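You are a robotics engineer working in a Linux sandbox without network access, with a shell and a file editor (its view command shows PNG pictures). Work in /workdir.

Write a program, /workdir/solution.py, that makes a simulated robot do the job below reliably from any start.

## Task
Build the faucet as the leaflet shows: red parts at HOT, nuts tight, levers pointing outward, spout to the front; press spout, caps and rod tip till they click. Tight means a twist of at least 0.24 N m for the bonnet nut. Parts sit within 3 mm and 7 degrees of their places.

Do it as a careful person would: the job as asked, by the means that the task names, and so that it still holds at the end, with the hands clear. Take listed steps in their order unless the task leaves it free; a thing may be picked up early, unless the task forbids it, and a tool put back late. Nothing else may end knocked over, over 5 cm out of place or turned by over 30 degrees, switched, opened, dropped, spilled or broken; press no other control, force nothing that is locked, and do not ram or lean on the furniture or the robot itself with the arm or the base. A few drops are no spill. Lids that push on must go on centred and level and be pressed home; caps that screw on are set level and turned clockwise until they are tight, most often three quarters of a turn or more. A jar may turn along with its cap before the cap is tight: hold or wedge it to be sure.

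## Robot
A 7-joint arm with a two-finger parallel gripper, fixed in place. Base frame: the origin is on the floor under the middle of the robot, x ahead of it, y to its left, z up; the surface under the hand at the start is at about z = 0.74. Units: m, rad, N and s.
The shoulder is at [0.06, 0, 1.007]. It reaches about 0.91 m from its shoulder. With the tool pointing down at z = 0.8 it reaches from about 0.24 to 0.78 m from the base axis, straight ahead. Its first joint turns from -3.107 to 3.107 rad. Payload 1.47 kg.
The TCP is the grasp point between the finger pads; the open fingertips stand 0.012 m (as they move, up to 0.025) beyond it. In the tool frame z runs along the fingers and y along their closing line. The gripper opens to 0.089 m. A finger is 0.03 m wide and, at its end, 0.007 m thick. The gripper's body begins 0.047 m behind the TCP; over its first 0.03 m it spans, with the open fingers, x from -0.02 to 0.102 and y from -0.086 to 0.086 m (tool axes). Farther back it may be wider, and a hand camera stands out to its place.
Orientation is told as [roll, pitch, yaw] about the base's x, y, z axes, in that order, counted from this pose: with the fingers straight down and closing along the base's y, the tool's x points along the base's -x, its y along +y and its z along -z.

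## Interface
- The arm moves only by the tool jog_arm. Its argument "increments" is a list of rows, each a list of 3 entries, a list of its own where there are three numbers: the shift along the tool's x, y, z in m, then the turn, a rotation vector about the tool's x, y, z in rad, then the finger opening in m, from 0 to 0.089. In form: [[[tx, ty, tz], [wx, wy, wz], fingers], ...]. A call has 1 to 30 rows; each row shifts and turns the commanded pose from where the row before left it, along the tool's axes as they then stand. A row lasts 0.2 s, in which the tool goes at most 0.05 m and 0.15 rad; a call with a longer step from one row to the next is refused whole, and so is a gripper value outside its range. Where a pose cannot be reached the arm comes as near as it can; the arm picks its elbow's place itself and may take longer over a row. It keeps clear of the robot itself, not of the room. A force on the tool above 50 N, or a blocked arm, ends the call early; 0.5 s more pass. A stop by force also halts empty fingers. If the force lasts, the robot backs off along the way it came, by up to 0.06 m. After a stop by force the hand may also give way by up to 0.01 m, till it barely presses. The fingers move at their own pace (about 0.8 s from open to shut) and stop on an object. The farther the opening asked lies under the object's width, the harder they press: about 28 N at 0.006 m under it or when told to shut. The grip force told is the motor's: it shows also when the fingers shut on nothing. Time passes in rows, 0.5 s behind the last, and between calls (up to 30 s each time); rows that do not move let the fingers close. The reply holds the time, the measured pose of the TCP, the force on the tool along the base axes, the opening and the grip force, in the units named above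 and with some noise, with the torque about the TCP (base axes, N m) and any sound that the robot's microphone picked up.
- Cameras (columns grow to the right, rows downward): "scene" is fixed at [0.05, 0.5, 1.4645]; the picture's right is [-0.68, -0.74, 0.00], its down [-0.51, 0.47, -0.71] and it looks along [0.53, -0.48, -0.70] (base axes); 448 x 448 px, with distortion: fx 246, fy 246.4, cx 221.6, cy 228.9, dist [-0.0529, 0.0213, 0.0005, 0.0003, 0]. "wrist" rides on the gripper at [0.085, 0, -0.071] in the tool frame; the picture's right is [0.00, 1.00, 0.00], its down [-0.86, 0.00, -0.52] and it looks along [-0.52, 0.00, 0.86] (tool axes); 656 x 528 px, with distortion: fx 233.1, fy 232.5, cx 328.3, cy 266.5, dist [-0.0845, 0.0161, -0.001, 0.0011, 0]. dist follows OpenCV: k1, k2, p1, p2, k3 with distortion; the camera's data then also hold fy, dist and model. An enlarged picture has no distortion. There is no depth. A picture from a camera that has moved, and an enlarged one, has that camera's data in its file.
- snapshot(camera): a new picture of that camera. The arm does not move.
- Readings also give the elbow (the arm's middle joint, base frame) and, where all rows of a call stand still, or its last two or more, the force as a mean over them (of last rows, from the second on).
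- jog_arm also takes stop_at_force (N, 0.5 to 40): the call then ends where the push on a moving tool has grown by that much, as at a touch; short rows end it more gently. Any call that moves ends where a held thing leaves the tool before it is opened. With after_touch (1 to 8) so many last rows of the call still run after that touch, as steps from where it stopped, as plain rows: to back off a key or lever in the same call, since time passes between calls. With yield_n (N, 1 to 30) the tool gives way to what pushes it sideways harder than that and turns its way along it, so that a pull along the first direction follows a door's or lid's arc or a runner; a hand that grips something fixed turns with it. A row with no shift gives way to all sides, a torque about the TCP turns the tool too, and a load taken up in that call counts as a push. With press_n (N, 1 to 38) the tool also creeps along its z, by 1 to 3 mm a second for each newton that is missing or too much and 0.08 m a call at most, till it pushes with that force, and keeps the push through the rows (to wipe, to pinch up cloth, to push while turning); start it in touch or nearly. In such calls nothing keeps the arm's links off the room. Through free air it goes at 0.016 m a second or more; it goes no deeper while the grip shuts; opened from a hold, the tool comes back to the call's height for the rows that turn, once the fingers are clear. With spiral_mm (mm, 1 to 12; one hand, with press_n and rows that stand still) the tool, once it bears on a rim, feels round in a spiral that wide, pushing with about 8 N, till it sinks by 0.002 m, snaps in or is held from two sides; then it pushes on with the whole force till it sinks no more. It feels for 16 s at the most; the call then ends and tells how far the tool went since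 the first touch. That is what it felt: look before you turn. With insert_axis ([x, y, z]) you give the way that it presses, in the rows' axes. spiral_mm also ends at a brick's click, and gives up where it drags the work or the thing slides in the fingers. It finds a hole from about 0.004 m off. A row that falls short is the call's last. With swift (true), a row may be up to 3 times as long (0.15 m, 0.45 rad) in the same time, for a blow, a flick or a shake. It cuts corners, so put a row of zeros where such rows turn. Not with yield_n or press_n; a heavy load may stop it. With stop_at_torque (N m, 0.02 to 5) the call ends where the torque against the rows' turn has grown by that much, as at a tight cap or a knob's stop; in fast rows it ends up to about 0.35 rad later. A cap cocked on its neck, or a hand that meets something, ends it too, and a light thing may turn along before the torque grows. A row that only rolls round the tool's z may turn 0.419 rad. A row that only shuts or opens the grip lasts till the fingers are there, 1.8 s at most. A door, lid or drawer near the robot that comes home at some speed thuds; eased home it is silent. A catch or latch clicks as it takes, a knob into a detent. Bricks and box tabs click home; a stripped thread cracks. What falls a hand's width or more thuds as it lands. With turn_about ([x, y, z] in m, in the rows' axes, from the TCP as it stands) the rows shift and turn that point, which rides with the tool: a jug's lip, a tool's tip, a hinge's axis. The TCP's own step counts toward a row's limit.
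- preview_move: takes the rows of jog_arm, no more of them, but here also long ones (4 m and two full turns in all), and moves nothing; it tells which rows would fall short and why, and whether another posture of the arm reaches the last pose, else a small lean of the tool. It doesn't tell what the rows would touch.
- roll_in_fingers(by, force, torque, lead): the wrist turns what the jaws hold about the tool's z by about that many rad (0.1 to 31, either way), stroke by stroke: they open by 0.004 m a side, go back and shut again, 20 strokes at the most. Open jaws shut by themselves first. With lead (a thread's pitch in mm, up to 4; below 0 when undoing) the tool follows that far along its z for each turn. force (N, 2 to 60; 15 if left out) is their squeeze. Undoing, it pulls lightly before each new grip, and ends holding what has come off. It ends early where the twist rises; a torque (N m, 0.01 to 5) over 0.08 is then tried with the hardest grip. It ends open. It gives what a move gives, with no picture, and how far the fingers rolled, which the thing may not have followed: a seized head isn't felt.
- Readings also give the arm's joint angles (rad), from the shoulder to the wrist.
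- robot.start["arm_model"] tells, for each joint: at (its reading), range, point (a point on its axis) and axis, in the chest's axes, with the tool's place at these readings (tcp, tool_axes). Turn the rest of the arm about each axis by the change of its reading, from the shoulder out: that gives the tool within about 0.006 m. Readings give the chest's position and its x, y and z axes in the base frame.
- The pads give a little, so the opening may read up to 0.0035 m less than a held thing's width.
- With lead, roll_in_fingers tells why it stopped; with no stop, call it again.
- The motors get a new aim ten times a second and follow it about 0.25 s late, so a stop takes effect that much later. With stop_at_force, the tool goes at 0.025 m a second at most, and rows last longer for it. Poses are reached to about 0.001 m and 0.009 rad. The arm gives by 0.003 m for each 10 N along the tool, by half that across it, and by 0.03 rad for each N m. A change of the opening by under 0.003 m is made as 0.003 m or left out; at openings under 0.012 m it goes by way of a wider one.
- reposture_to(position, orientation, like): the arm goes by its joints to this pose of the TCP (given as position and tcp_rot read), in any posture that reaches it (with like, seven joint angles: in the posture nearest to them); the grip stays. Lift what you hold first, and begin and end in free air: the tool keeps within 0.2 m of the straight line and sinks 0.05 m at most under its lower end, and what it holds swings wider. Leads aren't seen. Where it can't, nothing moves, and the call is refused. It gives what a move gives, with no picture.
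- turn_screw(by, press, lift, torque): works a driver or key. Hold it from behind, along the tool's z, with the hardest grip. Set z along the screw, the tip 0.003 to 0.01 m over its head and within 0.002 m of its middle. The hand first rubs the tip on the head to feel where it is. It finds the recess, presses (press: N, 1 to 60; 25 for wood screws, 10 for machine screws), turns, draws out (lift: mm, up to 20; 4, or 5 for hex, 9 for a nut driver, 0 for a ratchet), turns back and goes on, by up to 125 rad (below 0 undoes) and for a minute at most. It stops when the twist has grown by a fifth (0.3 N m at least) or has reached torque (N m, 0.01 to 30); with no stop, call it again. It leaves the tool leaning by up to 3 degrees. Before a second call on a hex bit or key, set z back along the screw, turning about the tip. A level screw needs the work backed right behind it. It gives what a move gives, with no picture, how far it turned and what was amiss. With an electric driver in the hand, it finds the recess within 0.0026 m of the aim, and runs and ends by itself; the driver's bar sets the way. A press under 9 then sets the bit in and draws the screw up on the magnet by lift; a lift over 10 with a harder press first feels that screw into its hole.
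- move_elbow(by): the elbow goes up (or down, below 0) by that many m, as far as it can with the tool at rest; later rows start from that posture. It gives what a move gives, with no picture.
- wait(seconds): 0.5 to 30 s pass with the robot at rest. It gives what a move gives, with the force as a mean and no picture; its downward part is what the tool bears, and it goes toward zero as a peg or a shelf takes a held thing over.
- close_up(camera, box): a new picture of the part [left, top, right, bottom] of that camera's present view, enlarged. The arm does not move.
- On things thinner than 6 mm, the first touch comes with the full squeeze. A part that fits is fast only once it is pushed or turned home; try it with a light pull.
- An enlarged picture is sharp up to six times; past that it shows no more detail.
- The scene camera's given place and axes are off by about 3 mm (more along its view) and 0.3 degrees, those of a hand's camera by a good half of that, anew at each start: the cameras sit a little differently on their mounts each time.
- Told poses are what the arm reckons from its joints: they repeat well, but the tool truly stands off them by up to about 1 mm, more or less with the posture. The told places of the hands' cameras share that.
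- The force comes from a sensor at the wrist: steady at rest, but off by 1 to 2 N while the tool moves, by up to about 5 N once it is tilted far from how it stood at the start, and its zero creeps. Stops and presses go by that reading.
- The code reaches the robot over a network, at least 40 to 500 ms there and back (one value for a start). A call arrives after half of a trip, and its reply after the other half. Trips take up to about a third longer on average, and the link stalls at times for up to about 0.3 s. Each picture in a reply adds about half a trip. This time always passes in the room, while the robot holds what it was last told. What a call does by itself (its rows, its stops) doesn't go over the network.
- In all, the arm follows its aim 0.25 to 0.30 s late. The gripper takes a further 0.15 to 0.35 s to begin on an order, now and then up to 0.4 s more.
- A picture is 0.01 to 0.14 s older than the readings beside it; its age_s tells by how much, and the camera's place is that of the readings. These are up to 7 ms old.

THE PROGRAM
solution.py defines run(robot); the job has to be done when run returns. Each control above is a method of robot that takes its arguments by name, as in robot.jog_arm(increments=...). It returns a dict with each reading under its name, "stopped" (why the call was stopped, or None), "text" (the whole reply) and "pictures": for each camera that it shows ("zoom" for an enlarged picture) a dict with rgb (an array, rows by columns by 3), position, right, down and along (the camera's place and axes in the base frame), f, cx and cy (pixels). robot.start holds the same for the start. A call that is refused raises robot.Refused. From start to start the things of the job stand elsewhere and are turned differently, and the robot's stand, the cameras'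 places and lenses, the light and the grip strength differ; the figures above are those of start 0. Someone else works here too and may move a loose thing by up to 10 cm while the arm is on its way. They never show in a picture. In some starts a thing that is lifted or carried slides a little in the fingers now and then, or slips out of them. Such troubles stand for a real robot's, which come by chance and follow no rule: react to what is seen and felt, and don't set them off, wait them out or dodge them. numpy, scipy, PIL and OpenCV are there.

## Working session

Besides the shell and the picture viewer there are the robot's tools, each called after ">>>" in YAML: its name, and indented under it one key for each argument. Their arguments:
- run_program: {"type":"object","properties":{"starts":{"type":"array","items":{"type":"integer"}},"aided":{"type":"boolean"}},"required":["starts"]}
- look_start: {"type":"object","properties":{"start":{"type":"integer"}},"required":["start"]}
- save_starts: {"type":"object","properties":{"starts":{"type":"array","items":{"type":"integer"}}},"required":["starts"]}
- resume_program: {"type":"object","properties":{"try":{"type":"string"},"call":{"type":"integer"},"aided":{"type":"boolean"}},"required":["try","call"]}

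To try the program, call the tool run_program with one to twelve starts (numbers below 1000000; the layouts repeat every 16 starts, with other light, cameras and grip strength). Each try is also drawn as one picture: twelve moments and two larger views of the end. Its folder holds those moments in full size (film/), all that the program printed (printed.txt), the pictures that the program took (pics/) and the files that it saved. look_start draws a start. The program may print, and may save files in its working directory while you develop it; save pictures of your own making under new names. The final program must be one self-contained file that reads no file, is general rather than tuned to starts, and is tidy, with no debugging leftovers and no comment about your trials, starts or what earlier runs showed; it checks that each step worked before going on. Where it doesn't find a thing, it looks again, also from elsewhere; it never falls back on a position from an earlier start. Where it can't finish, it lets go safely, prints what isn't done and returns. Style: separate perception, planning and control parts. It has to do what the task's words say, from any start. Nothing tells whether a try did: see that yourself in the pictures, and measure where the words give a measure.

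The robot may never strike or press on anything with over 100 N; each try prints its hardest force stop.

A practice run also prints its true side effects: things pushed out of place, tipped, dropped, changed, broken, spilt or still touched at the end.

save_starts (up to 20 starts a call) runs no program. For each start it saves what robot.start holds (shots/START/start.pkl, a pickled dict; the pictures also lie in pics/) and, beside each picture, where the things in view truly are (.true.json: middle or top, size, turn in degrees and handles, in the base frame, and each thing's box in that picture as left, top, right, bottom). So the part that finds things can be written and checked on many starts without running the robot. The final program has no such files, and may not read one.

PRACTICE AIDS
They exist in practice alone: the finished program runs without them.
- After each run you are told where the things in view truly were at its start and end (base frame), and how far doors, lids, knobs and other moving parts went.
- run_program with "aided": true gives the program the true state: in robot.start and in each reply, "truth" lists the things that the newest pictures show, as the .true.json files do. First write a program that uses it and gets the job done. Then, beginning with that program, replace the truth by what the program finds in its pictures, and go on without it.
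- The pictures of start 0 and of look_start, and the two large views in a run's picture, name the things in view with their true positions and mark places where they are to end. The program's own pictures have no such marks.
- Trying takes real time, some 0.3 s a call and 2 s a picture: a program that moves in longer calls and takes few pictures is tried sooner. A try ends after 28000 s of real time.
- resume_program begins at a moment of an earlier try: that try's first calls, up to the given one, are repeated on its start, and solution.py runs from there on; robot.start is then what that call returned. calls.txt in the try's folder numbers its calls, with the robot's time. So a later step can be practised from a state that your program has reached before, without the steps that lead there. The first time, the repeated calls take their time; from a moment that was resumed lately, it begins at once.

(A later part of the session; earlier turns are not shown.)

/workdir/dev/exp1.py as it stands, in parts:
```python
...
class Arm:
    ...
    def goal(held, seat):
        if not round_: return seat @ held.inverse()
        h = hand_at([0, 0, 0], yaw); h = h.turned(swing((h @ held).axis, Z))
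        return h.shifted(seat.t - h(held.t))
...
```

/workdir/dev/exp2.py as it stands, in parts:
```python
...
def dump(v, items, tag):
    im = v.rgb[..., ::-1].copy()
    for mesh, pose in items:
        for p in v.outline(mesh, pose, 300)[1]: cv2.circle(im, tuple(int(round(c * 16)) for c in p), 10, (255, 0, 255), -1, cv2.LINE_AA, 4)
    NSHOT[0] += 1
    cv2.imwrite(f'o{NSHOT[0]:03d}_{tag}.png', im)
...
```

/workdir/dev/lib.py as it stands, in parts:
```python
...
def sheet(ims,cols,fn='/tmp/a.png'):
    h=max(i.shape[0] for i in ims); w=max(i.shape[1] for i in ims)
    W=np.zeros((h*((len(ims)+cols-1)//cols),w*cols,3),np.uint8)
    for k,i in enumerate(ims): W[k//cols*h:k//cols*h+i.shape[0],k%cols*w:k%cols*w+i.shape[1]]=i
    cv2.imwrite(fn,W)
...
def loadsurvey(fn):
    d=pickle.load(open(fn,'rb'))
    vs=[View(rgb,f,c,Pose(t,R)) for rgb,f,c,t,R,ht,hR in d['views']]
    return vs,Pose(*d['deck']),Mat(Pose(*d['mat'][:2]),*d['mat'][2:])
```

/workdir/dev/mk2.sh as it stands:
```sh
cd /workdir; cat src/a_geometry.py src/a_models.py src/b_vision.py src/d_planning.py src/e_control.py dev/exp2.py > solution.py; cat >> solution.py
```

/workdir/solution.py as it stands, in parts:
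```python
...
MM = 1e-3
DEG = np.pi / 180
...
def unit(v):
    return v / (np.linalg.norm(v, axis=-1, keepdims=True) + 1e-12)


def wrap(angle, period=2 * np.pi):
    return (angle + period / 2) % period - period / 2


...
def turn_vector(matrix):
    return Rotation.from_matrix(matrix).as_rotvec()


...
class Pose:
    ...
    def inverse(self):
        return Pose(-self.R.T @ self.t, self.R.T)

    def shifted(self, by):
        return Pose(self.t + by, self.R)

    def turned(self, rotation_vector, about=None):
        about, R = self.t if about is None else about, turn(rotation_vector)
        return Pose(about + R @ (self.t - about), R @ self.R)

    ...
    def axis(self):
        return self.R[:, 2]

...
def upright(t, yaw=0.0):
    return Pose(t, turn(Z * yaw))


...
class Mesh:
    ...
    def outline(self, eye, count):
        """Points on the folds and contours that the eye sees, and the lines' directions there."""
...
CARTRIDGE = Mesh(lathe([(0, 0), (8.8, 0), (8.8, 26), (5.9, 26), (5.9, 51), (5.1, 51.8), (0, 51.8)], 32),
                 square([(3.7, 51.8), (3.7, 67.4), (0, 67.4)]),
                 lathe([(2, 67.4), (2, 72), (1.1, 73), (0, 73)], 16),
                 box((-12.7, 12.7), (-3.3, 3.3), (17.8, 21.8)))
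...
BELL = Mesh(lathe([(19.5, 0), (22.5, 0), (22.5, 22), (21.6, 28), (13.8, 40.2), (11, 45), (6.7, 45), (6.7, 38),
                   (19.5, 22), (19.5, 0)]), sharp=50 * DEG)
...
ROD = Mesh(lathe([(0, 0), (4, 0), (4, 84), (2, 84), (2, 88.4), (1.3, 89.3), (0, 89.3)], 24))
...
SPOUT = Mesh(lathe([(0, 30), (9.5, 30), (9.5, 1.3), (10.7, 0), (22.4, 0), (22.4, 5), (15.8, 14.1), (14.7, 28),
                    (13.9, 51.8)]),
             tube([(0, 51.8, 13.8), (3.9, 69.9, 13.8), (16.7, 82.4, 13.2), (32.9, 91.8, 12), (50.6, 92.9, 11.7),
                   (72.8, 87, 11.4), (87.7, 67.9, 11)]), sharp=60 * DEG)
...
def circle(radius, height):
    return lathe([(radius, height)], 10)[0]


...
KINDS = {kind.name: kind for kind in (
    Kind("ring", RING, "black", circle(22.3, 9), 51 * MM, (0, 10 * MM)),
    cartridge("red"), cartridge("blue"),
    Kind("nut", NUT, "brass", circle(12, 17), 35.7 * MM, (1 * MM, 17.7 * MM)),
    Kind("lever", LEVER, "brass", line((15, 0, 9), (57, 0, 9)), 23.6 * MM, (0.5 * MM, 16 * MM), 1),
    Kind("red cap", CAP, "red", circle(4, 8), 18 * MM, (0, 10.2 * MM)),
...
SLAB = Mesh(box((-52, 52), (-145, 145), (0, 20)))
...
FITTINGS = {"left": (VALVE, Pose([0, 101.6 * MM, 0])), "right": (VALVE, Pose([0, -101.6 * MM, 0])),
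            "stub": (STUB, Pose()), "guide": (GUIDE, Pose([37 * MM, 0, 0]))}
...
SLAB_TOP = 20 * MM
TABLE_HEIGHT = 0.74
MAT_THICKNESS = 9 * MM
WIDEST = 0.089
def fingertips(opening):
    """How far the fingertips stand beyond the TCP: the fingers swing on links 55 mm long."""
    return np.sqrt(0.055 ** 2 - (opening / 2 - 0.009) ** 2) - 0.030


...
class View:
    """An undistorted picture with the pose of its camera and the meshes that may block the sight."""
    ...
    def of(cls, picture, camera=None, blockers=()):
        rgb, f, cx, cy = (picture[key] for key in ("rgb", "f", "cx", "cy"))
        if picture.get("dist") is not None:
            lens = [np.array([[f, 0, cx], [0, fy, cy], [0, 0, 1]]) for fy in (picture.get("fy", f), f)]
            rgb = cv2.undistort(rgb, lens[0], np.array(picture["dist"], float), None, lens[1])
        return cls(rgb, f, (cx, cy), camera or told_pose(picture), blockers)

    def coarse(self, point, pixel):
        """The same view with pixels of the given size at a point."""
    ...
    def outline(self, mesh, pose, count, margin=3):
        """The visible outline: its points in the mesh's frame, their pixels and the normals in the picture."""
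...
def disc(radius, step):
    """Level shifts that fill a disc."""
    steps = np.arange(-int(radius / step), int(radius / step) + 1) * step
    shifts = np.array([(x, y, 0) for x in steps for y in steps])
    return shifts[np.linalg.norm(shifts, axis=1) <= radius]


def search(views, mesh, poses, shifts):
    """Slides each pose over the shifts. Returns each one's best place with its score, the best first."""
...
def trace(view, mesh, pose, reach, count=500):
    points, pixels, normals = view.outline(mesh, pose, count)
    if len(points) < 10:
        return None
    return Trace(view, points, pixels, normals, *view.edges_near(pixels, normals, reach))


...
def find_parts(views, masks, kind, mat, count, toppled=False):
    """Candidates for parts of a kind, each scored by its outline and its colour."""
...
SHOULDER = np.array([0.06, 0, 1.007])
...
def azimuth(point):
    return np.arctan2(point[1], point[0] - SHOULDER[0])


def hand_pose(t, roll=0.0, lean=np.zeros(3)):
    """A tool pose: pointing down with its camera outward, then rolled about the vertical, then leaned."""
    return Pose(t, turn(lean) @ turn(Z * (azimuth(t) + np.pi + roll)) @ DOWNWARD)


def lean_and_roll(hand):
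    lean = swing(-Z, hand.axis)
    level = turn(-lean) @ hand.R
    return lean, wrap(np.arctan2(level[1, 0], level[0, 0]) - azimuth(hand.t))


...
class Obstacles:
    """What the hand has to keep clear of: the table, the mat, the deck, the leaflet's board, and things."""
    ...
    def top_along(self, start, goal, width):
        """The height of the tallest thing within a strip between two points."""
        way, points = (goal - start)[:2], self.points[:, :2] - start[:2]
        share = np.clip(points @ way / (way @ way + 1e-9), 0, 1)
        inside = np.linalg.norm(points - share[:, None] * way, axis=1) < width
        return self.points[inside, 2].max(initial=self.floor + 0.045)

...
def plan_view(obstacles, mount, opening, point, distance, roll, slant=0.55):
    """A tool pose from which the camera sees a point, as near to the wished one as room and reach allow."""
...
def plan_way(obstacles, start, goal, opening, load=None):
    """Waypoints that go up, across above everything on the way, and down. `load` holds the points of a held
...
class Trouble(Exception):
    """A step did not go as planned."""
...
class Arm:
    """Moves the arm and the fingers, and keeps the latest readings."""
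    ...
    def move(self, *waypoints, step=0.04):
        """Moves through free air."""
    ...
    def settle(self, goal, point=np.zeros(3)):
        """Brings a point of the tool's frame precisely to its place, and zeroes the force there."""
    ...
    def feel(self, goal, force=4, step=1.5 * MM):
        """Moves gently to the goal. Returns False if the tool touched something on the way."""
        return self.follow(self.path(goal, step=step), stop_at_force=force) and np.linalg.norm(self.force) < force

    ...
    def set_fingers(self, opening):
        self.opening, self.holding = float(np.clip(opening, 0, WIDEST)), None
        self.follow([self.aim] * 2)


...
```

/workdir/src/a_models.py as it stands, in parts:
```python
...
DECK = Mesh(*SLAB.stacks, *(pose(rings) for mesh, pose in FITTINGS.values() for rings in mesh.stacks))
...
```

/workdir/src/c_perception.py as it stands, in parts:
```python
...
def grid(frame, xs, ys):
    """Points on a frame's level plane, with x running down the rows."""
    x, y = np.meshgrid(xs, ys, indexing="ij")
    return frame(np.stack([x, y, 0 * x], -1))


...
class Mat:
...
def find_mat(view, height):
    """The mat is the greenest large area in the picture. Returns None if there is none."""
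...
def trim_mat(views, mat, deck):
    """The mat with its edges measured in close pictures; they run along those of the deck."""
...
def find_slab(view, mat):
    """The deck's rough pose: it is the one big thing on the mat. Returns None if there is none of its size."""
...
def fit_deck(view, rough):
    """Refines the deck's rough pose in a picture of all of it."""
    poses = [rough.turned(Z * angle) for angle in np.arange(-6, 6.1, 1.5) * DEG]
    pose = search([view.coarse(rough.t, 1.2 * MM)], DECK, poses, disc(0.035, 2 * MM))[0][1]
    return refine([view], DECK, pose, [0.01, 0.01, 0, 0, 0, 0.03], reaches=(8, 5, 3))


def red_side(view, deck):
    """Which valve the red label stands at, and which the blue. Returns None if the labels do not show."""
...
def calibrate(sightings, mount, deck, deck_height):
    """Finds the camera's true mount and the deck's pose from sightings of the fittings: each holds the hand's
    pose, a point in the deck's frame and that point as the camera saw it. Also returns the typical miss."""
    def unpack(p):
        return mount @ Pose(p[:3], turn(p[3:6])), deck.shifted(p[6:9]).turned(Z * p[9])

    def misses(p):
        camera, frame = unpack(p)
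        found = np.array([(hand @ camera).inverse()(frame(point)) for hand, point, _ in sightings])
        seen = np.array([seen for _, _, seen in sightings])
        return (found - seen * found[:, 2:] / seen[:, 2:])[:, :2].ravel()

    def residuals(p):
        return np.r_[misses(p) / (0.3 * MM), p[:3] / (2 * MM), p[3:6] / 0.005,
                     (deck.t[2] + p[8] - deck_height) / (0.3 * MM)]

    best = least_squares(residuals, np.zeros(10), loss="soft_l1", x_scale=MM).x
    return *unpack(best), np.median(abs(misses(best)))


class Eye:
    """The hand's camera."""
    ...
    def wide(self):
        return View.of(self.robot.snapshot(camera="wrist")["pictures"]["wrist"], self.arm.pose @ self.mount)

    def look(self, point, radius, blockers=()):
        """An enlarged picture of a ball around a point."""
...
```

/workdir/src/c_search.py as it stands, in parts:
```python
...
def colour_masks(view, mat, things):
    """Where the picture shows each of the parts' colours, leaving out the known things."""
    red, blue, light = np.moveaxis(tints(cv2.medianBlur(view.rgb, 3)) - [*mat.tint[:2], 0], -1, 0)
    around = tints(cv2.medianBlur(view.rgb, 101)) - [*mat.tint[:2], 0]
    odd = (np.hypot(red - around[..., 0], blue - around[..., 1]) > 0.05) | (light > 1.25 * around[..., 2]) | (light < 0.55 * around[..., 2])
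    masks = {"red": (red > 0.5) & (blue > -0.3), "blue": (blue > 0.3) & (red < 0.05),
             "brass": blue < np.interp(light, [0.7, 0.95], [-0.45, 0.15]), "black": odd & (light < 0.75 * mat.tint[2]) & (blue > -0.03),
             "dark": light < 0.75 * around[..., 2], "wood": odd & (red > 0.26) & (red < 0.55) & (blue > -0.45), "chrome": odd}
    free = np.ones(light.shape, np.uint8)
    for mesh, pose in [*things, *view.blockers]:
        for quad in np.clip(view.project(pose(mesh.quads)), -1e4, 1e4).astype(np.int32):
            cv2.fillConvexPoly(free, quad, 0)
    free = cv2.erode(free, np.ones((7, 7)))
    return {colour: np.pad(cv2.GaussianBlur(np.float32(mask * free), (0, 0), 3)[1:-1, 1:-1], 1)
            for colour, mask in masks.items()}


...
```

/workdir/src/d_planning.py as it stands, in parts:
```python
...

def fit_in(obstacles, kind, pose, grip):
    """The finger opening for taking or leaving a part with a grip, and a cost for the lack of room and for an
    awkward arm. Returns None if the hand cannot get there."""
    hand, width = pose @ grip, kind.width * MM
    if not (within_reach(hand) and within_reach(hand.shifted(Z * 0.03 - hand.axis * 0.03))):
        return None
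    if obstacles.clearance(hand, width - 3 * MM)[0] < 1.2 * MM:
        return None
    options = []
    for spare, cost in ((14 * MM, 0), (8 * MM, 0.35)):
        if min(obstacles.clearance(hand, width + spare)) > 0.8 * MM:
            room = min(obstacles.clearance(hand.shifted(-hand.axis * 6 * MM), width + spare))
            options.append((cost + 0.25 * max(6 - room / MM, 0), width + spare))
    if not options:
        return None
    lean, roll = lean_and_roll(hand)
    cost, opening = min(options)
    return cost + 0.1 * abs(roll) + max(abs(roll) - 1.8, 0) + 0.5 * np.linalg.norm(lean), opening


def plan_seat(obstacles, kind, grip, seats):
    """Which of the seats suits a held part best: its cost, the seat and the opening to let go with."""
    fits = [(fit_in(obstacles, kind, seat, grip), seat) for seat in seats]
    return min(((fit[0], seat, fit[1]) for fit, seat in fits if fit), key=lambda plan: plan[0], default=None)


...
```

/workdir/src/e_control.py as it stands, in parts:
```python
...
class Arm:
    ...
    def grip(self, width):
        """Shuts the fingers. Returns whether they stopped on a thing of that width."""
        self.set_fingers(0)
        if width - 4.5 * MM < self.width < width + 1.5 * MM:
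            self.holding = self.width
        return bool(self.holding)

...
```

```bash
cd /workdir && cat > src/f_job.py <<'EOF'


# ======================================================================================================
# The job: keeping track of the bench
# ======================================================================================================

class Bench:
    """Knows where everything is, and moves the camera about to find out."""

    def __init__(self, robot):
        self.robot, self.arm = robot, Arm(robot)
        self.eye = Eye(robot, self.arm)
        self.mat = self.deck = self.valves = None
        self.parts, self.fixtures, self.decoys = [], [], []

    def things(self, but=None):
        return self.fixtures + [(part.kind.mesh, part.pose) for part in self.parts if part is not but]

    def obstacles(self, but=None):
        return Obstacles(self.mat, self.deck, self.things(but))

    def loose(self, kind):
        return [part for part in self.parts if part.kind is kind and not part.seated]

    def missing(self, kind):
        return kind.count - sum(part.kind is kind for part in self.parts)

    def place_deck(self, deck):
        self.deck, self.fixtures = deck, [(mesh, deck @ place) for mesh, place in FITTINGS.values()]

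    def go(self, goal, part=None, held=None):
        """Takes the hand to the goal, over the things on the way."""
        load = part and held(part.kind.mesh.vertices)
        self.arm.move(*plan_way(self.obstacles(part), self.arm.aim, goal, self.arm.opening, load))

    def see(self, mesh, pose, margin=0.012, but=None):
        """A picture of a thing from where the hand is now."""
        point = pose(mesh.centre)
        around = [(m, p) for m, p in self.things(but) if m is not mesh and np.linalg.norm(p(m.centre) - point) < 0.13]
        return self.eye.look(point, mesh.radius + margin, around)

    def approach(self, point, radius, distance, roll, slant=0.55):
        """Brings the camera to where it sees a ball around the point."""
        hand = plan_view(self.obstacles(), self.eye.mount, self.arm.opening, point, radius, distance, roll, slant)
        if hand is None:
            raise Trouble("there is no place to look from")
        self.go(hand)

    def find_deck(self):
        """Finds the mat and the deck on it, first with the scene's camera, then from above."""
        scene = View.of(self.robot.snapshot(camera="scene")["pictures"]["scene"])
        mat = find_mat(scene, TABLE_HEIGHT + MAT_THICKNESS)
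        here = azimuth(mat.frame.t if mat else self.arm.pose.t)
        for heading in here + np.array([0, 0.3, -0.3, 0.7, -0.7, -1.2, -1.7]):
            lookout = hand_pose([SHOULDER[0] + 0.47 * np.cos(heading), 0.47 * np.sin(heading), 1.1])
            self.arm.move(self.arm.aim.shifted(Z * max(1.06 - self.arm.aim.t[2], 0)), lookout)
            view = self.eye.wide()
            self.mat = find_mat(view, TABLE_HEIGHT + MAT_THICKNESS)
            rough = self.mat and find_slab(view, self.mat)
            if rough:
                view = self.eye.look(rough.t, 0.15)
                deck, score = fit_deck(view, rough)
                self.valves = red_side(view, deck)
                if score > 0.3 and self.valves:
                    return self.place_deck(deck)
        raise Trouble("the deck is not in sight")

    def touch_deck(self):
        """The height of the deck's foot, felt with the shut fingers on its top."""
        arm = self.arm
        arm.opening = 0.0
        spot = self.deck([0, 0.05, SLAB_TOP + fingertips(0)])
        hand = hand_pose(spot + Z * 8 * MM, wrap(self.deck.yaw - azimuth(spot)))
        self.go(hand)
        arm.settle(hand)
        if arm.feel(hand.shifted(-Z * 20 * MM), force=2.5, step=0.8 * MM):
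            raise Trouble("the deck is not where it was seen")
        height = arm.pose.t[2] - fingertips(0) - SLAB_TOP
        arm.move(hand.shifted(Z * 0.04))
        arm.opening = WIDEST
        return height

    def calibrate(self):
        """Looks at the deck's fittings from all sides to learn how the camera sits on the hand."""
        height, sightings = self.touch_deck(), []
        plan = [("left", 0.18, -1.6, 0.6), ("left", 0.18, 0, 0.6), ("left", 0.18, 1.6, 0.6), ("stub", 0.3, 1.9, 0.3),
                ("stub", 0.18, 0.5, 0.6), ("stub", 0.3, -1.9, 0.5), ("right", 0.18, -1.6, 0.6),
                ("right", 0.18, 0, 0.6), ("right", 0.18, 1.6, 0.6)]
        for name, distance, roll, slant in plan:
            mesh, place = FITTINGS[name]
            pose = self.deck @ place
            self.approach(pose(mesh.centre), mesh.radius, distance, roll, slant)
            view = self.see(mesh, pose, margin=0.008)
            pose = search([view.coarse(pose.t, 0.5 * MM)], mesh, [pose], disc(0.01, 0.7 * MM))[0][1]
            pose, score = refine([view], mesh, pose, [0.003, 0.003, 0.001, 0, 0, 0])
            if score > 0.55:
                sightings.append((self.arm.pose, place(mesh.centre), view.camera.inverse()(pose(mesh.centre))))
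        if len(sightings) < 5:
            raise Trouble("the deck's fittings do not show clearly")
        self.eye.mount, deck = calibrate(sightings, self.eye.mount, self.deck, height)
        self.place_deck(deck)
        self.mat.frame.t[2] = deck.t[2]

    def overview(self, point, roll=0.0):
        self.arm.opening = WIDEST
        self.approach(point, 0.165, 0.4, wrap(self.deck.yaw - azimuth(point)) + roll, 0.35)
        return self.eye.look(point, 0.165)

    def spot(self, views, spots, kinds):
        """Adds the missing parts that the pictures show at the spots."""
        for kind in kinds:
            for part in self.missing(kind) and find_parts(views, kind, self.mat, spots,
                                                          [(SLAB, self.deck), *self.things()]) or []:
                taken = [other.centre for other in self.parts] + [at for what, at in self.decoys if what is kind]
                apart = all(np.linalg.norm((part.centre - at)[:2]) > 0.015 for at in taken)
                if self.missing(kind) and part.score > 0.42 and apart:
                    self.parts.append(part)
                    if kind.holder and part.pose.tilt < 0.1:
                        self.fixtures.append((kind.holder, part.pose))

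    def survey(self, kinds, roll=0.0, reach=0.0):
        """Looks over the whole mat and the table around it, as far as `reach` more than usual."""
        (depth, length), frame = self.mat.half, self.mat.frame
        tiles = [(x * (depth * 0.6 + reach / 2), y * (length * 0.82 + reach), 0)
                 for x, y in ((-1, -1), (1, -1), (1, 0), (-1, 0), (-1, 1), (1, 1))]
        views = [self.overview(point, roll) for point in frame(tiles)]
        self.mat = trim_mat(views, self.mat, self.deck)
        xs = np.arange(-depth - 0.06 - reach, depth + 0.035 + reach, 5 * MM)
        ys = np.arange(-length - 0.08 - reach, length + 0.08 + reach, 5 * MM)
        self.spot(views, grid(frame, xs, ys).reshape(-1, 3), kinds)

    def look_for(self, kind, point):
        """Looks for missing parts of a kind, first around the point, then everywhere."""
        point = np.array([*point[:2], self.deck.t[2]])
        for roll in (0, 1.3):
            if self.missing(kind):
                self.spot([self.overview(point, roll)], point + disc(0.14, 5 * MM), [kind])
        for roll, reach in ((0.7, 0), (-0.7, 0.08)):
            if self.missing(kind):
                self.survey([kind], roll, reach)

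    def lose(self, part, decoy=False):
        """Forgets where a part was and looks for it anew."""
        self.parts.remove(part)
        self.decoys += [(part.kind, part.centre)] * decoy
        self.look_for(part.kind, part.centre)

    def locate(self, part):
        """Measures a loose part from two sides. Returns False if it is not there."""
        mesh, views = part.kind.mesh, []
        self.arm.opening = WIDEST
        for roll in (0.9, -0.9) if lean_and_roll(self.arm.aim)[1] > 0 else (-0.9, 0.9):
            self.approach(part.centre, mesh.radius, 0.18 + 0.8 * mesh.radius, roll)
            views.append(self.see(mesh, part.pose, margin=0.016))
        pose, score = fit_resting(views, part.kind, part.pose, self.mat)
        if score > 0.4:
            part.pose = pose
        return score > 0.4


# ======================================================================================================
# The job: the leaflet's steps
# ======================================================================================================

@dataclass
class Step:
    """A part and its place: the fitting, its foot's height over the mat in mm, and its headings on the deck."""
    kind: str
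    fitting: str
    height: float
    headings: tuple = tuple(range(0, 360, 15))
    finish: str = None
    sinks: float = 0  # how far it goes down when it is screwed or pressed home

    def __str__(self):
        return f"{self.kind} ({self.fitting})"


def leaflet(hot, cold):
    outward = {"left": (90,), "right": (-90,)}
    return [*(Step("ring", fitting, 20) for fitting in (hot, "stub", cold)),
            Step("red cartridge", hot, 24, (90, -90)), Step("blue cartridge", cold, 24, (90, -90)),
            *(Step("nut", valve, 40.9, finish="screw", sinks=4.7) for valve in (hot, cold)),
            *(Step("bell", valve, 30) for valve in (hot, cold)),
            *(Step("lever", valve, 76, outward[valve]) for valve in (hot, cold)),
            Step("red cap", hot, 93.5, finish="push", sinks=1.5), Step("blue cap", cold, 93.5, finish="push", sinks=1.5),
            Step("rod", "guide", 20), Step("tip", "guide", 106.6, finish="push", sinks=1.6),
            Step("spout", "stub", 31.5, (180,), finish="press", sinks=1.5)]


class Fitter:
    """Takes the parts and puts them in their places."""
    NUDGES = [(0, 0, 0), (0.8, 0, 0), (-0.8, 0, 0), (0, 0.7, 0), (0, -0.7, 0), (0, 0, 4), (0, 0, -4), (1.6, 0, 0),
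              (-1.6, 0, 0), (0.8, 0.8, 0), (-0.8, -0.8, 0), (0.8, -0.8, 0), (-0.8, 0.8, 0)]

    def __init__(self, bench):
        self.bench, self.arm = bench, bench.arm
        self.posts = {}

    def seats(self, step):
        foot = self.bench.deck @ FITTINGS[step.fitting][1]
        return [foot @ upright([0, 0, step.height * MM], heading * DEG) for heading in step.headings]

    def post(self, step):
        """The mesh and pose of what the step's part goes on or in."""
        mesh, place = FITTINGS[step.fitting]
        part = self.posts.get(step.fitting)
        return (part.kind.mesh, part.pose) if part else (mesh, self.bench.deck @ place)

    def take(self, part, seats):
        """Grips a located part and lifts it. Returns its pose in the tool's frame."""
        bench, arm, kind = self.bench, self.arm, part.kind
        plan = plan_transfer(bench.obstacles(part), kind, part.pose, seats)
        if plan is None:
            raise Trouble(f"the hand cannot get at the {kind.name}")
        hand = part.pose @ plan.grip
        back = fingertips(plan.opening) - plan.grip.inverse()(kind.mesh.vertices)[:, 2].min() + 0.018
        arm.opening = plan.opening
        bench.go(hand.shifted(-hand.axis * back))
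        pose, score = refine([bench.see(kind.mesh, part.pose)], kind.mesh, part.pose,
                             [1 * MM, 1 * MM, 0.3 * MM, 0.005, 0.005, 0.02], reaches=(8, 4, 3))
        if score < 0.35 or np.linalg.norm(pose.t - part.pose.t) > 3 * MM:
            raise Trouble(f"the {kind.name} has moved")
        part.pose, hand = pose, pose @ plan.grip
        arm.settle(hand.shifted(-hand.axis * (back - 0.012)))
        if not arm.feel(hand, step=3 * MM):
            raise Trouble(f"something is in the way at the {kind.name}")
        if not arm.grip(kind.width * MM):
            raise Trouble(f"the fingers missed the {kind.name}")
        held = arm.pose.inverse() @ part.pose
        arm.move(arm.aim.shifted(Z * 0.03), step=0.01)
        return held.shifted(-Y * held([0, 0, kind.band[0] * MM])[1])

    def look_in_hand(self, part, held):
        """The part's pose in the tool's frame as the camera sees it now."""
        mesh, hand = part.kind.mesh, self.arm.pose
        view = self.bench.eye.look((hand @ held)(mesh.centre), mesh.radius + 0.006)
        spread = [0.8 * MM, 0.5 * MM, 0.8 * MM, 0.01, 0.02, 0.02]
        pose, score = refine([view], mesh, hand @ held, spread, hand.R, reaches=(12, 6, 3))
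        return hand.inverse() @ pose

    def insert(self, part, held, seats, post):
        """Carries the held part to the best of the seats and lowers it there. Returns the opening to let go."""
        bench, arm, (mesh, pose) = self.bench, self.arm, post
        obstacles = bench.obstacles(part)
        plan = plan_seat(obstacles, part.kind, held.inverse(), seats)
        if plan is None:
            raise Trouble(f"the {part.kind.name} is held badly")
        _, seat, opening = plan
        hand = seat @ held.inverse()
        aside = -0.035 * unit(hand.R[:, 0] * [1, 1, 0])
        entry = pose(mesh.vertices)[:, 2].max() - seat.t[2]
        hover = max(entry + 0.02, obstacles.top_along(seat.t, seat.t + aside, 0.028) - seat.t[2] + 0.01)
        bench.go(hand.shifted(aside + Z * hover), part, held)
        held = self.look_in_hand(part, held)
        part.pose = arm.pose @ held
        seen, score = refine([bench.see(mesh, pose, margin=0.004)], mesh, pose,
                             [0.8 * MM, 0.8 * MM, 0, 0, 0, 0.01], reaches=(10, 5, 3))
        seat = seat.shifted((seen(mesh.centre) - pose(mesh.centre)) * [1, 1, 0] * (score > 0.35))
        arm.move(seat.shifted(Z * hover) @ held.inverse())
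        height = entry
        for x, y, twist in self.NUDGES:
            if twist and not part.kind.sides:
                continue
            hand = seat.shifted(hand.R @ [x, y, 0] * [MM, MM, 0]).turned(Z * twist * DEG) @ held.inverse()
            arm.settle(hand.shifted(Z * (height + 3 * MM)), held.t)
            arm.feel(hand.shifted(-Z * 2 * MM), step=2.5 * MM if height > 0.02 else 1.5 * MM)
            part.pose = arm.pose @ held
            height = part.pose.t[2] - seat.t[2]
            if height < 1.7 * MM:
                return opening
            arm.move(arm.aim.shifted(Z * 3 * MM))
        raise Trouble(f"the {part.kind.name} does not go down")

    def let_go(self, opening):
        self.arm.set_fingers(opening)
        self.arm.move(self.arm.aim.shifted(-self.arm.aim.axis * 0.045), step=0.015)

    def screw(self, part):
        """Screws a nut down until it is tight."""
        arm, kind = self.arm, part.kind
        hand = hand_pose(part.pose.t + Z * (kind.band[0] * MM + fingertips(kind.width * MM)))
        arm.opening = (kind.width + 14) * MM
        arm.move(hand.shifted(Z * 0.045))
        arm.settle(hand.shifted(Z * 0.02))
        if not arm.feel(hand, step=3 * MM):
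            raise Trouble("something is in the way at the nut")
        arm.settle(hand)
        tight = arm.screw(pitch=1.5, torque=0.35)
        self.let_go(arm.opening)
        if not tight:
            raise Trouble("the nut does not come tight")

    def press(self, clicks):
        """Presses down until the count of clicks has grown."""
        self.arm.press(42, lambda: self.arm.clicks > clicks)
        return self.arm.clicks > clicks

    def push(self, part, clicks):
        """Presses a part home with the shut fingertips."""
        arm = self.arm
        hand = hand_pose(part.pose.t + Z * (part.kind.mesh.vertices[:, 2].max() + fingertips(0)))
        arm.opening = 0.0
        arm.move(hand.shifted(Z * 0.03))
        arm.settle(hand.shifted(Z * 5 * MM))
        arm.feel(hand.shifted(-Z * 4 * MM), force=3)
        clicked = self.press(clicks)
        arm.move(hand.shifted(Z * 0.03))
        if not clicked:
            raise Trouble(f"the {part.kind.name} does not click")

    def check(self, part, seat):
        """Looks whether a part sits in its place."""
        mesh = part.kind.mesh
        self.arm.set_fingers(0.06)
        view = self.bench.see(mesh, seat)
        shifts = np.arange(-2, 12, 0.4)[:, None] * Z * MM
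        pose = search([view.coarse(seat.t, 0.4 * MM)], mesh, [seat], shifts)[0][1]
        pose, score = refine([view], mesh, pose, [0.4 * MM, 0.4 * MM, 3 * MM, 0.03, 0.03, 0.05])
        off = seat.inverse() @ pose
        if score < 0.35 or abs(off.t[2]) > 2 * MM or off.tilt > 6 * DEG or abs(off.yaw) * bool(part.kind.sides) > 5 * DEG:
            raise Trouble(f"the {part.kind.name} does not sit right")
        part.pose = seat.turned(Z * off.yaw)

    def fit(self, step):
        """One attempt at a step."""
        bench, arm, kind, seats = self.bench, self.arm, KINDS[step.kind], self.seats(step)
        if not bench.loose(kind):
            bench.look_for(kind, bench.deck.t)
        if not bench.loose(kind):
            raise Trouble(f"the {kind.name} is nowhere to be seen")
        part = min(bench.loose(kind), key=lambda part: np.linalg.norm(part.centre - seats[0].t))
        if not bench.locate(part):
            bench.lose(part, decoy=True)
            raise Trouble(f"the {kind.name} is not where it was")
        held, clicks = self.take(part, seats), arm.clicks
        opening = self.insert(part, held, seats, self.post(step))
        if step.finish == "push":
            arm.press(12, lambda: arm.clicks > clicks)
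        if step.finish == "press" and not self.press(clicks):
            raise Trouble(f"the {kind.name} does not click")
        self.let_go(opening)
        part.pose = max(seats, key=lambda seat: np.trace(seat.R.T @ part.pose.R))
        if step.finish == "screw":
            self.screw(part)
        if step.finish == "push" and arm.clicks == clicks:
            self.push(part, clicks)
        self.check(part, part.pose.shifted(-Z * step.sinks * MM))
        part.seated = True
        if kind.mesh in (CARTRIDGE, ROD):
            self.posts[step.fitting] = part
EOF
python3 - <<'EOF'
p='/workdir/src/c_perception.py'; s=open(p).read()
s=s.replace(" Also returns the typical miss.","").replace('''    best = least_squares(residuals, np.zeros(10), loss="soft_l1", x_scale=MM).x
    return *unpack(best), np.median(abs(misses(best)))''','''    return unpack(least_squares(residuals, np.zeros(10), loss="soft_l1", x_scale=MM).x)''')
open(p,'w').write(s)
EOF
cat > dev/debug.py <<'EOF'


# ---- development only ----
import time as _time, traceback as _tb, pickle as _pk, sys as _sys
np.set_printoptions(suppress=True, linewidth=200)
_N = [0]; _T0 = _time.time(); _B = []; _TRUTH = {}
def _log(*a):
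    b = _B[0] if _B else None
    print(f"[{_CALLS[0]}|{b.arm.reply['time']:.0f}]" if b else '', *a, flush=True)
_CALLS = [0]
def _dump(views, mesh, pose, tag):
    ims = []
    for v in views:
        im = v.rgb[..., ::-1].copy()
        for p in v.outline(mesh, pose, 220)[1]: cv2.circle(im, tuple(int(round(c * 16)) for c in p), 14, (255, 0, 255), -1, cv2.LINE_AA, 4)
        ims.append(cv2.resize(im, (492, 396), interpolation=cv2.INTER_AREA))
    _N[0] += 1; cv2.imwrite(f'o{_N[0]:03d}_{tag}.jpg', np.hstack(ims))
def _name(mesh):
    return next((k.lower() for k, v in globals().items() if v is mesh and k.isupper()), 'mesh')
def _true(mesh, pose):
    c = pose(mesh.centre); key = {'bell': 'bell', 'cap': 'cap', 'tip': 'tip', 'rod': 'lift rod'}.get(_name(mesh), _name(mesh))
    T = [t for t in _TRUTH.get('now', []) if key in t['name']]
    if not T: return ''
    t = min(T, key=lambda t: np.linalg.norm(c - t['centre']))
    return f"err {((c - t['centre']) / MM).round(1)} tilt {t.get('tilt')} yaw {t.get('yaw')}"
_refine = refine
def refine(views, mesh, pose, *a, **k):
    p, s = _refine(views, mesh, pose, *a, **k)
    who = _sys._getframe(1).f_code.co_name
    if who in ('take', 'look_in_hand', 'insert', 'check', 'sight'):
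        R = _B[0].arm.pose.R
        _log(f"  {who} {_name(mesh)} s={s:.2f} d(tool)={((p(mesh.centre) - pose(mesh.centre)) @ R / MM).round(1)} r={(turn_vector(p.R @ pose.R.T) @ R / DEG).round(1)}", _true(mesh, p))
        _dump(views, mesh, p, f'{who}_{_name(mesh)}')
    return p, s
_fit_resting = fit_resting
def fit_resting(views, kind, guess, mat, *a, **k):
    p, s = _fit_resting(views, kind, guess, mat, *a, **k)
    _log(f"  locate {kind.name} s={s:.2f} at {(p.t / MM).round(1)} moved {((p(kind.mesh.centre) - guess(kind.mesh.centre)) / MM).round(1)} tilt {p.tilt / DEG:.1f} yaw {p.yaw / DEG:.0f}", _true(kind.mesh, p))
    _dump(views, kind.mesh, p, 'locate_' + _name(kind.mesh))
    _pk.dump(dict(views=[(v.rgb, v.f, v.centre, v.camera.t, v.camera.R) for v in views], guess=(guess.t, guess.R), pose=(p.t, p.R), kind=kind.name, mat=(mat.frame.t, mat.frame.R, mat.half, mat.tint), truth=_TRUTH.get('now')), open(f'o{_N[0]:03d}_locate.pkl', 'wb')) if kind.mesh in (SPOUT, BELL, ROD) or s < 0.55 else None
    return p, s
_plan_transfer = plan_transfer
def plan_transfer(o, kind, pose, seats, *a, **k):
    t = _time.time(); r = _plan_transfer(o, kind, pose, seats, *a, **k)
    if r:
        h = pose @ r.grip; lean, roll = lean_and_roll(h)
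        _log(f"  plan cost {r.cost:.2f} grip-lean {np.arccos(-r.grip.axis[2]) / DEG:.0f} lean {np.linalg.norm(lean) / DEG:.0f} roll {roll:.2f} at {(r.grip.inverse().t / MM).round(1)} open {r.opening / MM:.0f} ({_time.time() - t:.1f}s)")
    else: _log('  no plan', f'({_time.time() - t:.1f}s)')
    return r
def _wrap(cls, name, after):
    old = getattr(cls, name)
    def f(self, *a, **k):
        r = old(self, *a, **k); after(self, r, *a, **k); return r
    setattr(cls, name, f)
_note = Arm.note
def _note2(self, reply, aim=None):
    if reply.get('heard'): _log('    heard', reply['heard'], 'F', reply['contact_force'])
    if reply.get('stopped') and 'push' not in reply['stopped'] and 'touch' not in reply['stopped']: _log('    stopped:', reply['stopped'])
    _note(self, reply, aim)
Arm.note = _note2
def _felt(s, r, goal, *a, **k):
    if not r: _log(f'    touch {((s.pose.t - goal.t) / MM).round(1)} F {s.force.round(1)}')
_wrap(Arm, 'feel', _felt)
_wrap(Arm, 'grip', lambda s, r, w: _log(f'    grip {s.width / MM:.1f} of {w / MM:.1f} F {s.force.round(1)} {s.reply["finger_force"]}N'))
_wrap(Arm, 'press', lambda s, r, f, *a, **k: _log(f'    pressed {f} rest F {s.force.round(1)} z {s.pose.t[2]:.4f}'))
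_wrap(Arm, 'screw', lambda s, r, *a, **k: _log(f'    screw {r} z {s.pose.t[2]:.4f}'))
def _spotted(s, r, views, spots, kinds, *a, **k):
    _log('spot', [(p.kind.name, round(float(p.score), 2), (s.deck.inverse()(p.centre)[:2] / MM).round().astype(int).tolist()) for p in s.parts if p.kind in kinds and not p.seated], 'missing', [k.name for k in kinds if s.missing(k)])
    _N[0] += 1
    _pk.dump(dict(views=[(v.rgb, v.f, v.centre, v.camera.t, v.camera.R, 0, 0) for v in views], deck=(s.deck.t, s.deck.R), mat=(s.mat.frame.t, s.mat.frame.R, s.mat.half, s.mat.tint)), open(f'o{_N[0]:03d}_survey.pkl', 'wb'))
_wrap(Bench, 'spot', _spotted)
_fit = Fitter.fit
def _fit2(self, step):
    _log(f'STEP {step} real {_time.time() - _T0:.0f}s')
    try: return _fit(self, step)
    except Trouble as e: _log('TROUBLE', e); raise
Fitter.fit = _fit2
_init = Bench.__init__
def _init2(self, robot, *a):
    _init(self, robot, *a); _B[:] = [self]
Bench.__init__ = _init2
class _Robot:
    def __init__(self, robot): self._r = robot
    def __getattr__(self, name):
        f = getattr(self._r, name)
        if not callable(f) or isinstance(f, type): return f
        def g(**k):
            _CALLS[0] += 1; r = f(**k)
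            if isinstance(r, dict) and r.get('truth'): _TRUTH['now'] = r['truth']['things'] if isinstance(r['truth'], dict) else r['truth']
            return r
        return g
_run = run
def run(robot):
    _run(_Robot(robot))
EOF
cat > dev/mkd.sh <<'EOF'
cd /workdir; cat src/[a-y]*.py > solution.py; cat >> solution.py; cat dev/debug.py >> solution.py; python3 -m pyflakes solution.py 2>/dev/null | grep -v redefinition; python3 -c "import runpy; runpy.run_path('solution.py')"
EOF
sh dev/mkd.sh <<'EOF'
def run(robot):
    bench = Bench(robot); bench.find_deck(); bench.calibrate(); bench.survey(list(KINDS.values()))
    fitter = Fitter(bench)
    for step in leaflet(*bench.valves):
        for attempt in range(3):
            try:
                fitter.fit(step); break
            except Trouble as e:
                if bench.arm.holding: return
                bench.arm.move(bench.arm.aim.shifted(Z * 0.04))
        else: return
EOF
python3 - <<'EOF'
import pickle
d=pickle.load(open('/workdir/shots/0/start.pkl','rb')); print(d.keys())
EOF
```

```text
dict_keys(['stopped', 'text', 'time', 'position', 'tcp_rot', 'contact_force', 'torque', 'grip_width', 'finger_force', 'joint angles', 'elbow', 'chest position', 'chest axes', 'pictures', 'arm_model'])
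```

>>> run_program:
  starts: [0]
  aided: true

```text
start 0: the program ran to its end; ended at 106 s after 55 calls; force stops 0; side effects: fc seal is still touched; picture: runs/019_start0/film.png
truly, at the start (base frame, m): red cartridge middle [0.595, -0.19, 0.785], turned -90.0 degrees; chrome bell cover middle [0.53, -0.315, 0.771], turned -95.0 degrees; faucet lever middle [0.401, -0.224, 0.757], turned 155.0 degrees; blue cartridge middle [0.595, 0.21, 0.785], turned -90.0 degrees; chrome bell cover middle [0.334, 0.345, 0.771], turned 55.0 degrees; faucet lever middle [0.408, 0.234, 0.757], turned 110.0 degrees; black base ring middle [0.317, 0.262, 0.753], turned -45.0 degrees; black base ring middle [0.417, 0.142, 0.754], turned -137.0 degrees; black base ring middle [0.495, -0.2, 0.754], turned -90.0 degrees; drain lift rod middle [0.5, 0.32, 0.794], turned -90.0 degrees; bonnet nut middle [0.595, -0.265, 0.758], turned -90.0 degrees; red index cap middle [0.466, -0.141, 0.755], turned 157.0 degrees; bonnet nut middle [0.595, 0.285, 0.758], turned -90.0 degrees; blue index cap middle [0.423, 0.393, 0.755], turned -32.0 degrees; faucet spout middle [0.423, -0.33, 0.803], turned -90.0 degrees; brass rod tip middle [0.436, -0.083, 0.757], turned 25.0 degrees
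truly, at the end (base frame, m): chrome bell cover middle [0.53, -0.315, 0.771], turned -95.0 degrees; faucet lever middle [0.401, -0.224, 0.757], turned 155.0 degrees; blue cartridge middle [0.595, 0.21, 0.785], turned -90.0 degrees; chrome bell cover middle [0.334, 0.345, 0.771], turned 55.0 degrees; faucet lever middle [0.408, 0.234, 0.757], turned 110.0 degrees; black base ring middle [0.317, 0.262, 0.753], turned -45.0 degrees; black base ring middle [0.417, 0.142, 0.784], turned -136.0 degrees; black base ring middle [0.495, -0.2, 0.754], turned -90.0 degrees; drain lift rod middle [0.5, 0.32, 0.794], turned -90.0 degrees; red index cap middle [0.466, -0.141, 0.755], turned 157.0 degrees; bonnet nut middle [0.595, 0.285, 0.758], turned -90.0 degrees; blue index cap middle [0.423, 0.393, 0.755], turned -32.0 degrees; faucet spout middle [0.423, -0.33, 0.803], turned -90.0 degrees; brass rod tip middle [0.436, -0.083, 0.757], turned 25.0 degrees; faucet parts board middle [0.485, 0.01, 0.756], turned -90.0 degrees; faucet deck middle [0.545, 0.01, 0.777], turned -90.0 degrees
[11|13]     stopped: stopped in row 12: the force on the tool changed by as much as was asked; the commanded pose now lies on the row's line, as far along as the tool got
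[11|16]     touch [ 0.3 -0.6 12.1] F [-0.4  0.3  0.3]
[42|65] spot [('ring', 1.02, [-229, 252]), ('ring', 0.9, [-128, 132]), ('ring', 0.88, [-50, -210]), ('red cartridge', 0.72, [50, -200]), ('blue cartridge', 0.77, [49, 200]), ('red cap', 1.13, [-79, -151]), ('blue cap', 1.01, [-122, 383]), ('bell', 0.81, [-15, -325]), ('bell', 0.64, [-211, 335]), ('rod', 0.85, [-46, 310]), ('spout', 0.73, [-118, -340]), ('peg', 0.48, [-277, 469])] missing ['nut', 'lever', 'tip']
[42|65] STEP ring (left) real 73s
[46|94]   locate ring s=0.76 at [417.2 142.  749.4] moved [-0.1 -0.1  0.4] tilt 0.5 yaw 3 err [ 0.2 -0.1  0.4] tilt 0 yaw -137.0
solution.py:1448: RuntimeWarning: invalid value encountered in arccos
  _log(f"  plan cost {r.cost:.2f} grip-lean {np.arccos(-r.grip.axis[2]) / DEG:.0f} lean {np.linalg.norm(lean) / DEG:.0f} roll {roll:.2f} at {(r.grip.inverse().t / MM).round(1)} open {r.opening / MM:.0f} ({_time.time() - t:.1f}s)")
[46|94]   plan cost 0.16 grip-lean nan lean 0 roll 0.02 at [ 0.   0.  24.5] open 65 (0.5s)
[48|98]   take ring s=0.86 d(tool)=[ 0.  -0.1  0.3] r=[-0.  -0.3  0. ] err [0.1 0.1 0.2] tilt 0 yaw -137.0
[54|105]     grip 50.4 of 51.0 F [-0.1  0.3  0.4] 27.8N
[55|106] TROUBLE the ring is held badly
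```

```bash
cd /workdir && ls runs/019_start0; cat > /tmp/t9.py <<'EOF'
exec(open('/workdir/dev/lib.py').read())
vs,deck,mat=loadsurvey(sys.argv[1]); ims=[]
print(mat.tint)
for v in vs:
    m=colour_masks(v,mat,[(DECK,deck)]); im=v.rgb[...,::-1].copy()
    for c,col in (('chrome',(255,0,255)),('brass',(0,255,0))):
        cs,_=cv2.findContours((m[c]>.5).astype(np.uint8),cv2.RETR_LIST,cv2.CHAIN_APPROX_NONE); cv2.drawContours(im,cs,-1,col,1)
    ims.append(cv2.resize(im,None,fx=.7,fy=.7,interpolation=cv2.INTER_AREA))
sheet(ims,3)
EOF
python3 /tmp/t9.py runs/019_start0/o001_survey.pkl
```

```text
calls.txt
film
film.png
o001_survey.pkl
o002_locate_ring.jpg
o003_take_ring.jpg
pics
printed.txt
solution.py
[-0.08408308 -0.07174397  0.45098039]
```

View /tmp/a.png

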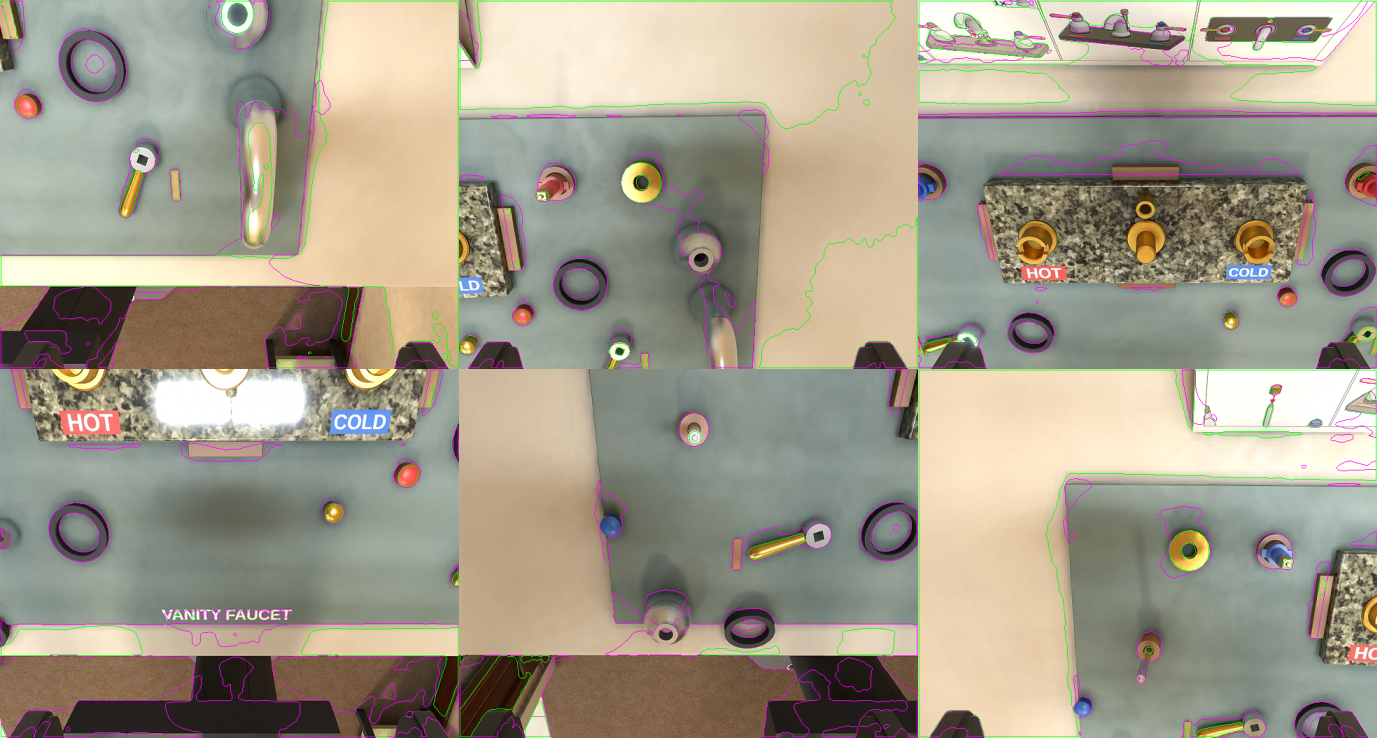

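```bash
cd /workdir && python3 - <<'EOF'
p='src/c_search.py'; s=open(p).read()
s=s.replace('''"brass": blue < np.interp(light, [0.7, 0.95], [-0.45, 0.15])''','''"brass": odd & (blue < np.interp(light, [0.7, 0.95], [-0.45, 0.15]))''')
open(p,'w').write(s)
p='src/f_job.py'; s=open(p).read()
s=s.replace("part.score > 0.42 and apart","part.score > (0.42 if kind.mesh in (BELL, SPOUT) else 0.55) and apart")
open(p,'w').write(s)
p='src/d_planning.py'; s=open(p).read()
s=s.replace("def fit_in(obstacles, kind, pose, grip):","def fit_in(obstacles, kind, pose, grip, margin=1.1 * MM):")
s=s.replace("[0] < 1.2 * MM:","[0] < margin:").replace("width + spare)) > 0.8 * MM:","width + spare)) > margin:")
s=s.replace("fits = [(fit_in(obstacles, kind, seat, grip), seat) for seat in seats]","fits = [(fit_in(obstacles, kind, seat, grip, margin=-1 * MM), seat) for seat in seats]")
open(p,'w').write(s)
p='dev/debug.py'; s=open(p).read()
s=s.replace("np.arccos(-r.grip.axis[2])","np.arccos(min(1,-r.grip.axis[2]))").replace("and 'push' not in reply['stopped'] and 'touch' not in reply['stopped']","and 'changed by as much' not in reply['stopped']")
open(p,'w').write(s)
EOF
cat > dev/run1.py <<'EOF'
def run(robot):
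    bench = Bench(robot); bench.find_deck(); bench.calibrate(); bench.survey(list(KINDS.values()))
    fitter = Fitter(bench)
    for step in leaflet(*bench.valves):
        for attempt in range(3):
            try:
                fitter.fit(step); break
            except Trouble as e:
                if bench.arm.holding: return
                bench.arm.move(bench.arm.aim.shifted(Z * 0.04))
        else: return
    bench.arm.move(bench.arm.aim.shifted(Z * 0.1))
EOF
sh dev/mkd.sh < dev/run1.py
```

```text
(no output)
```

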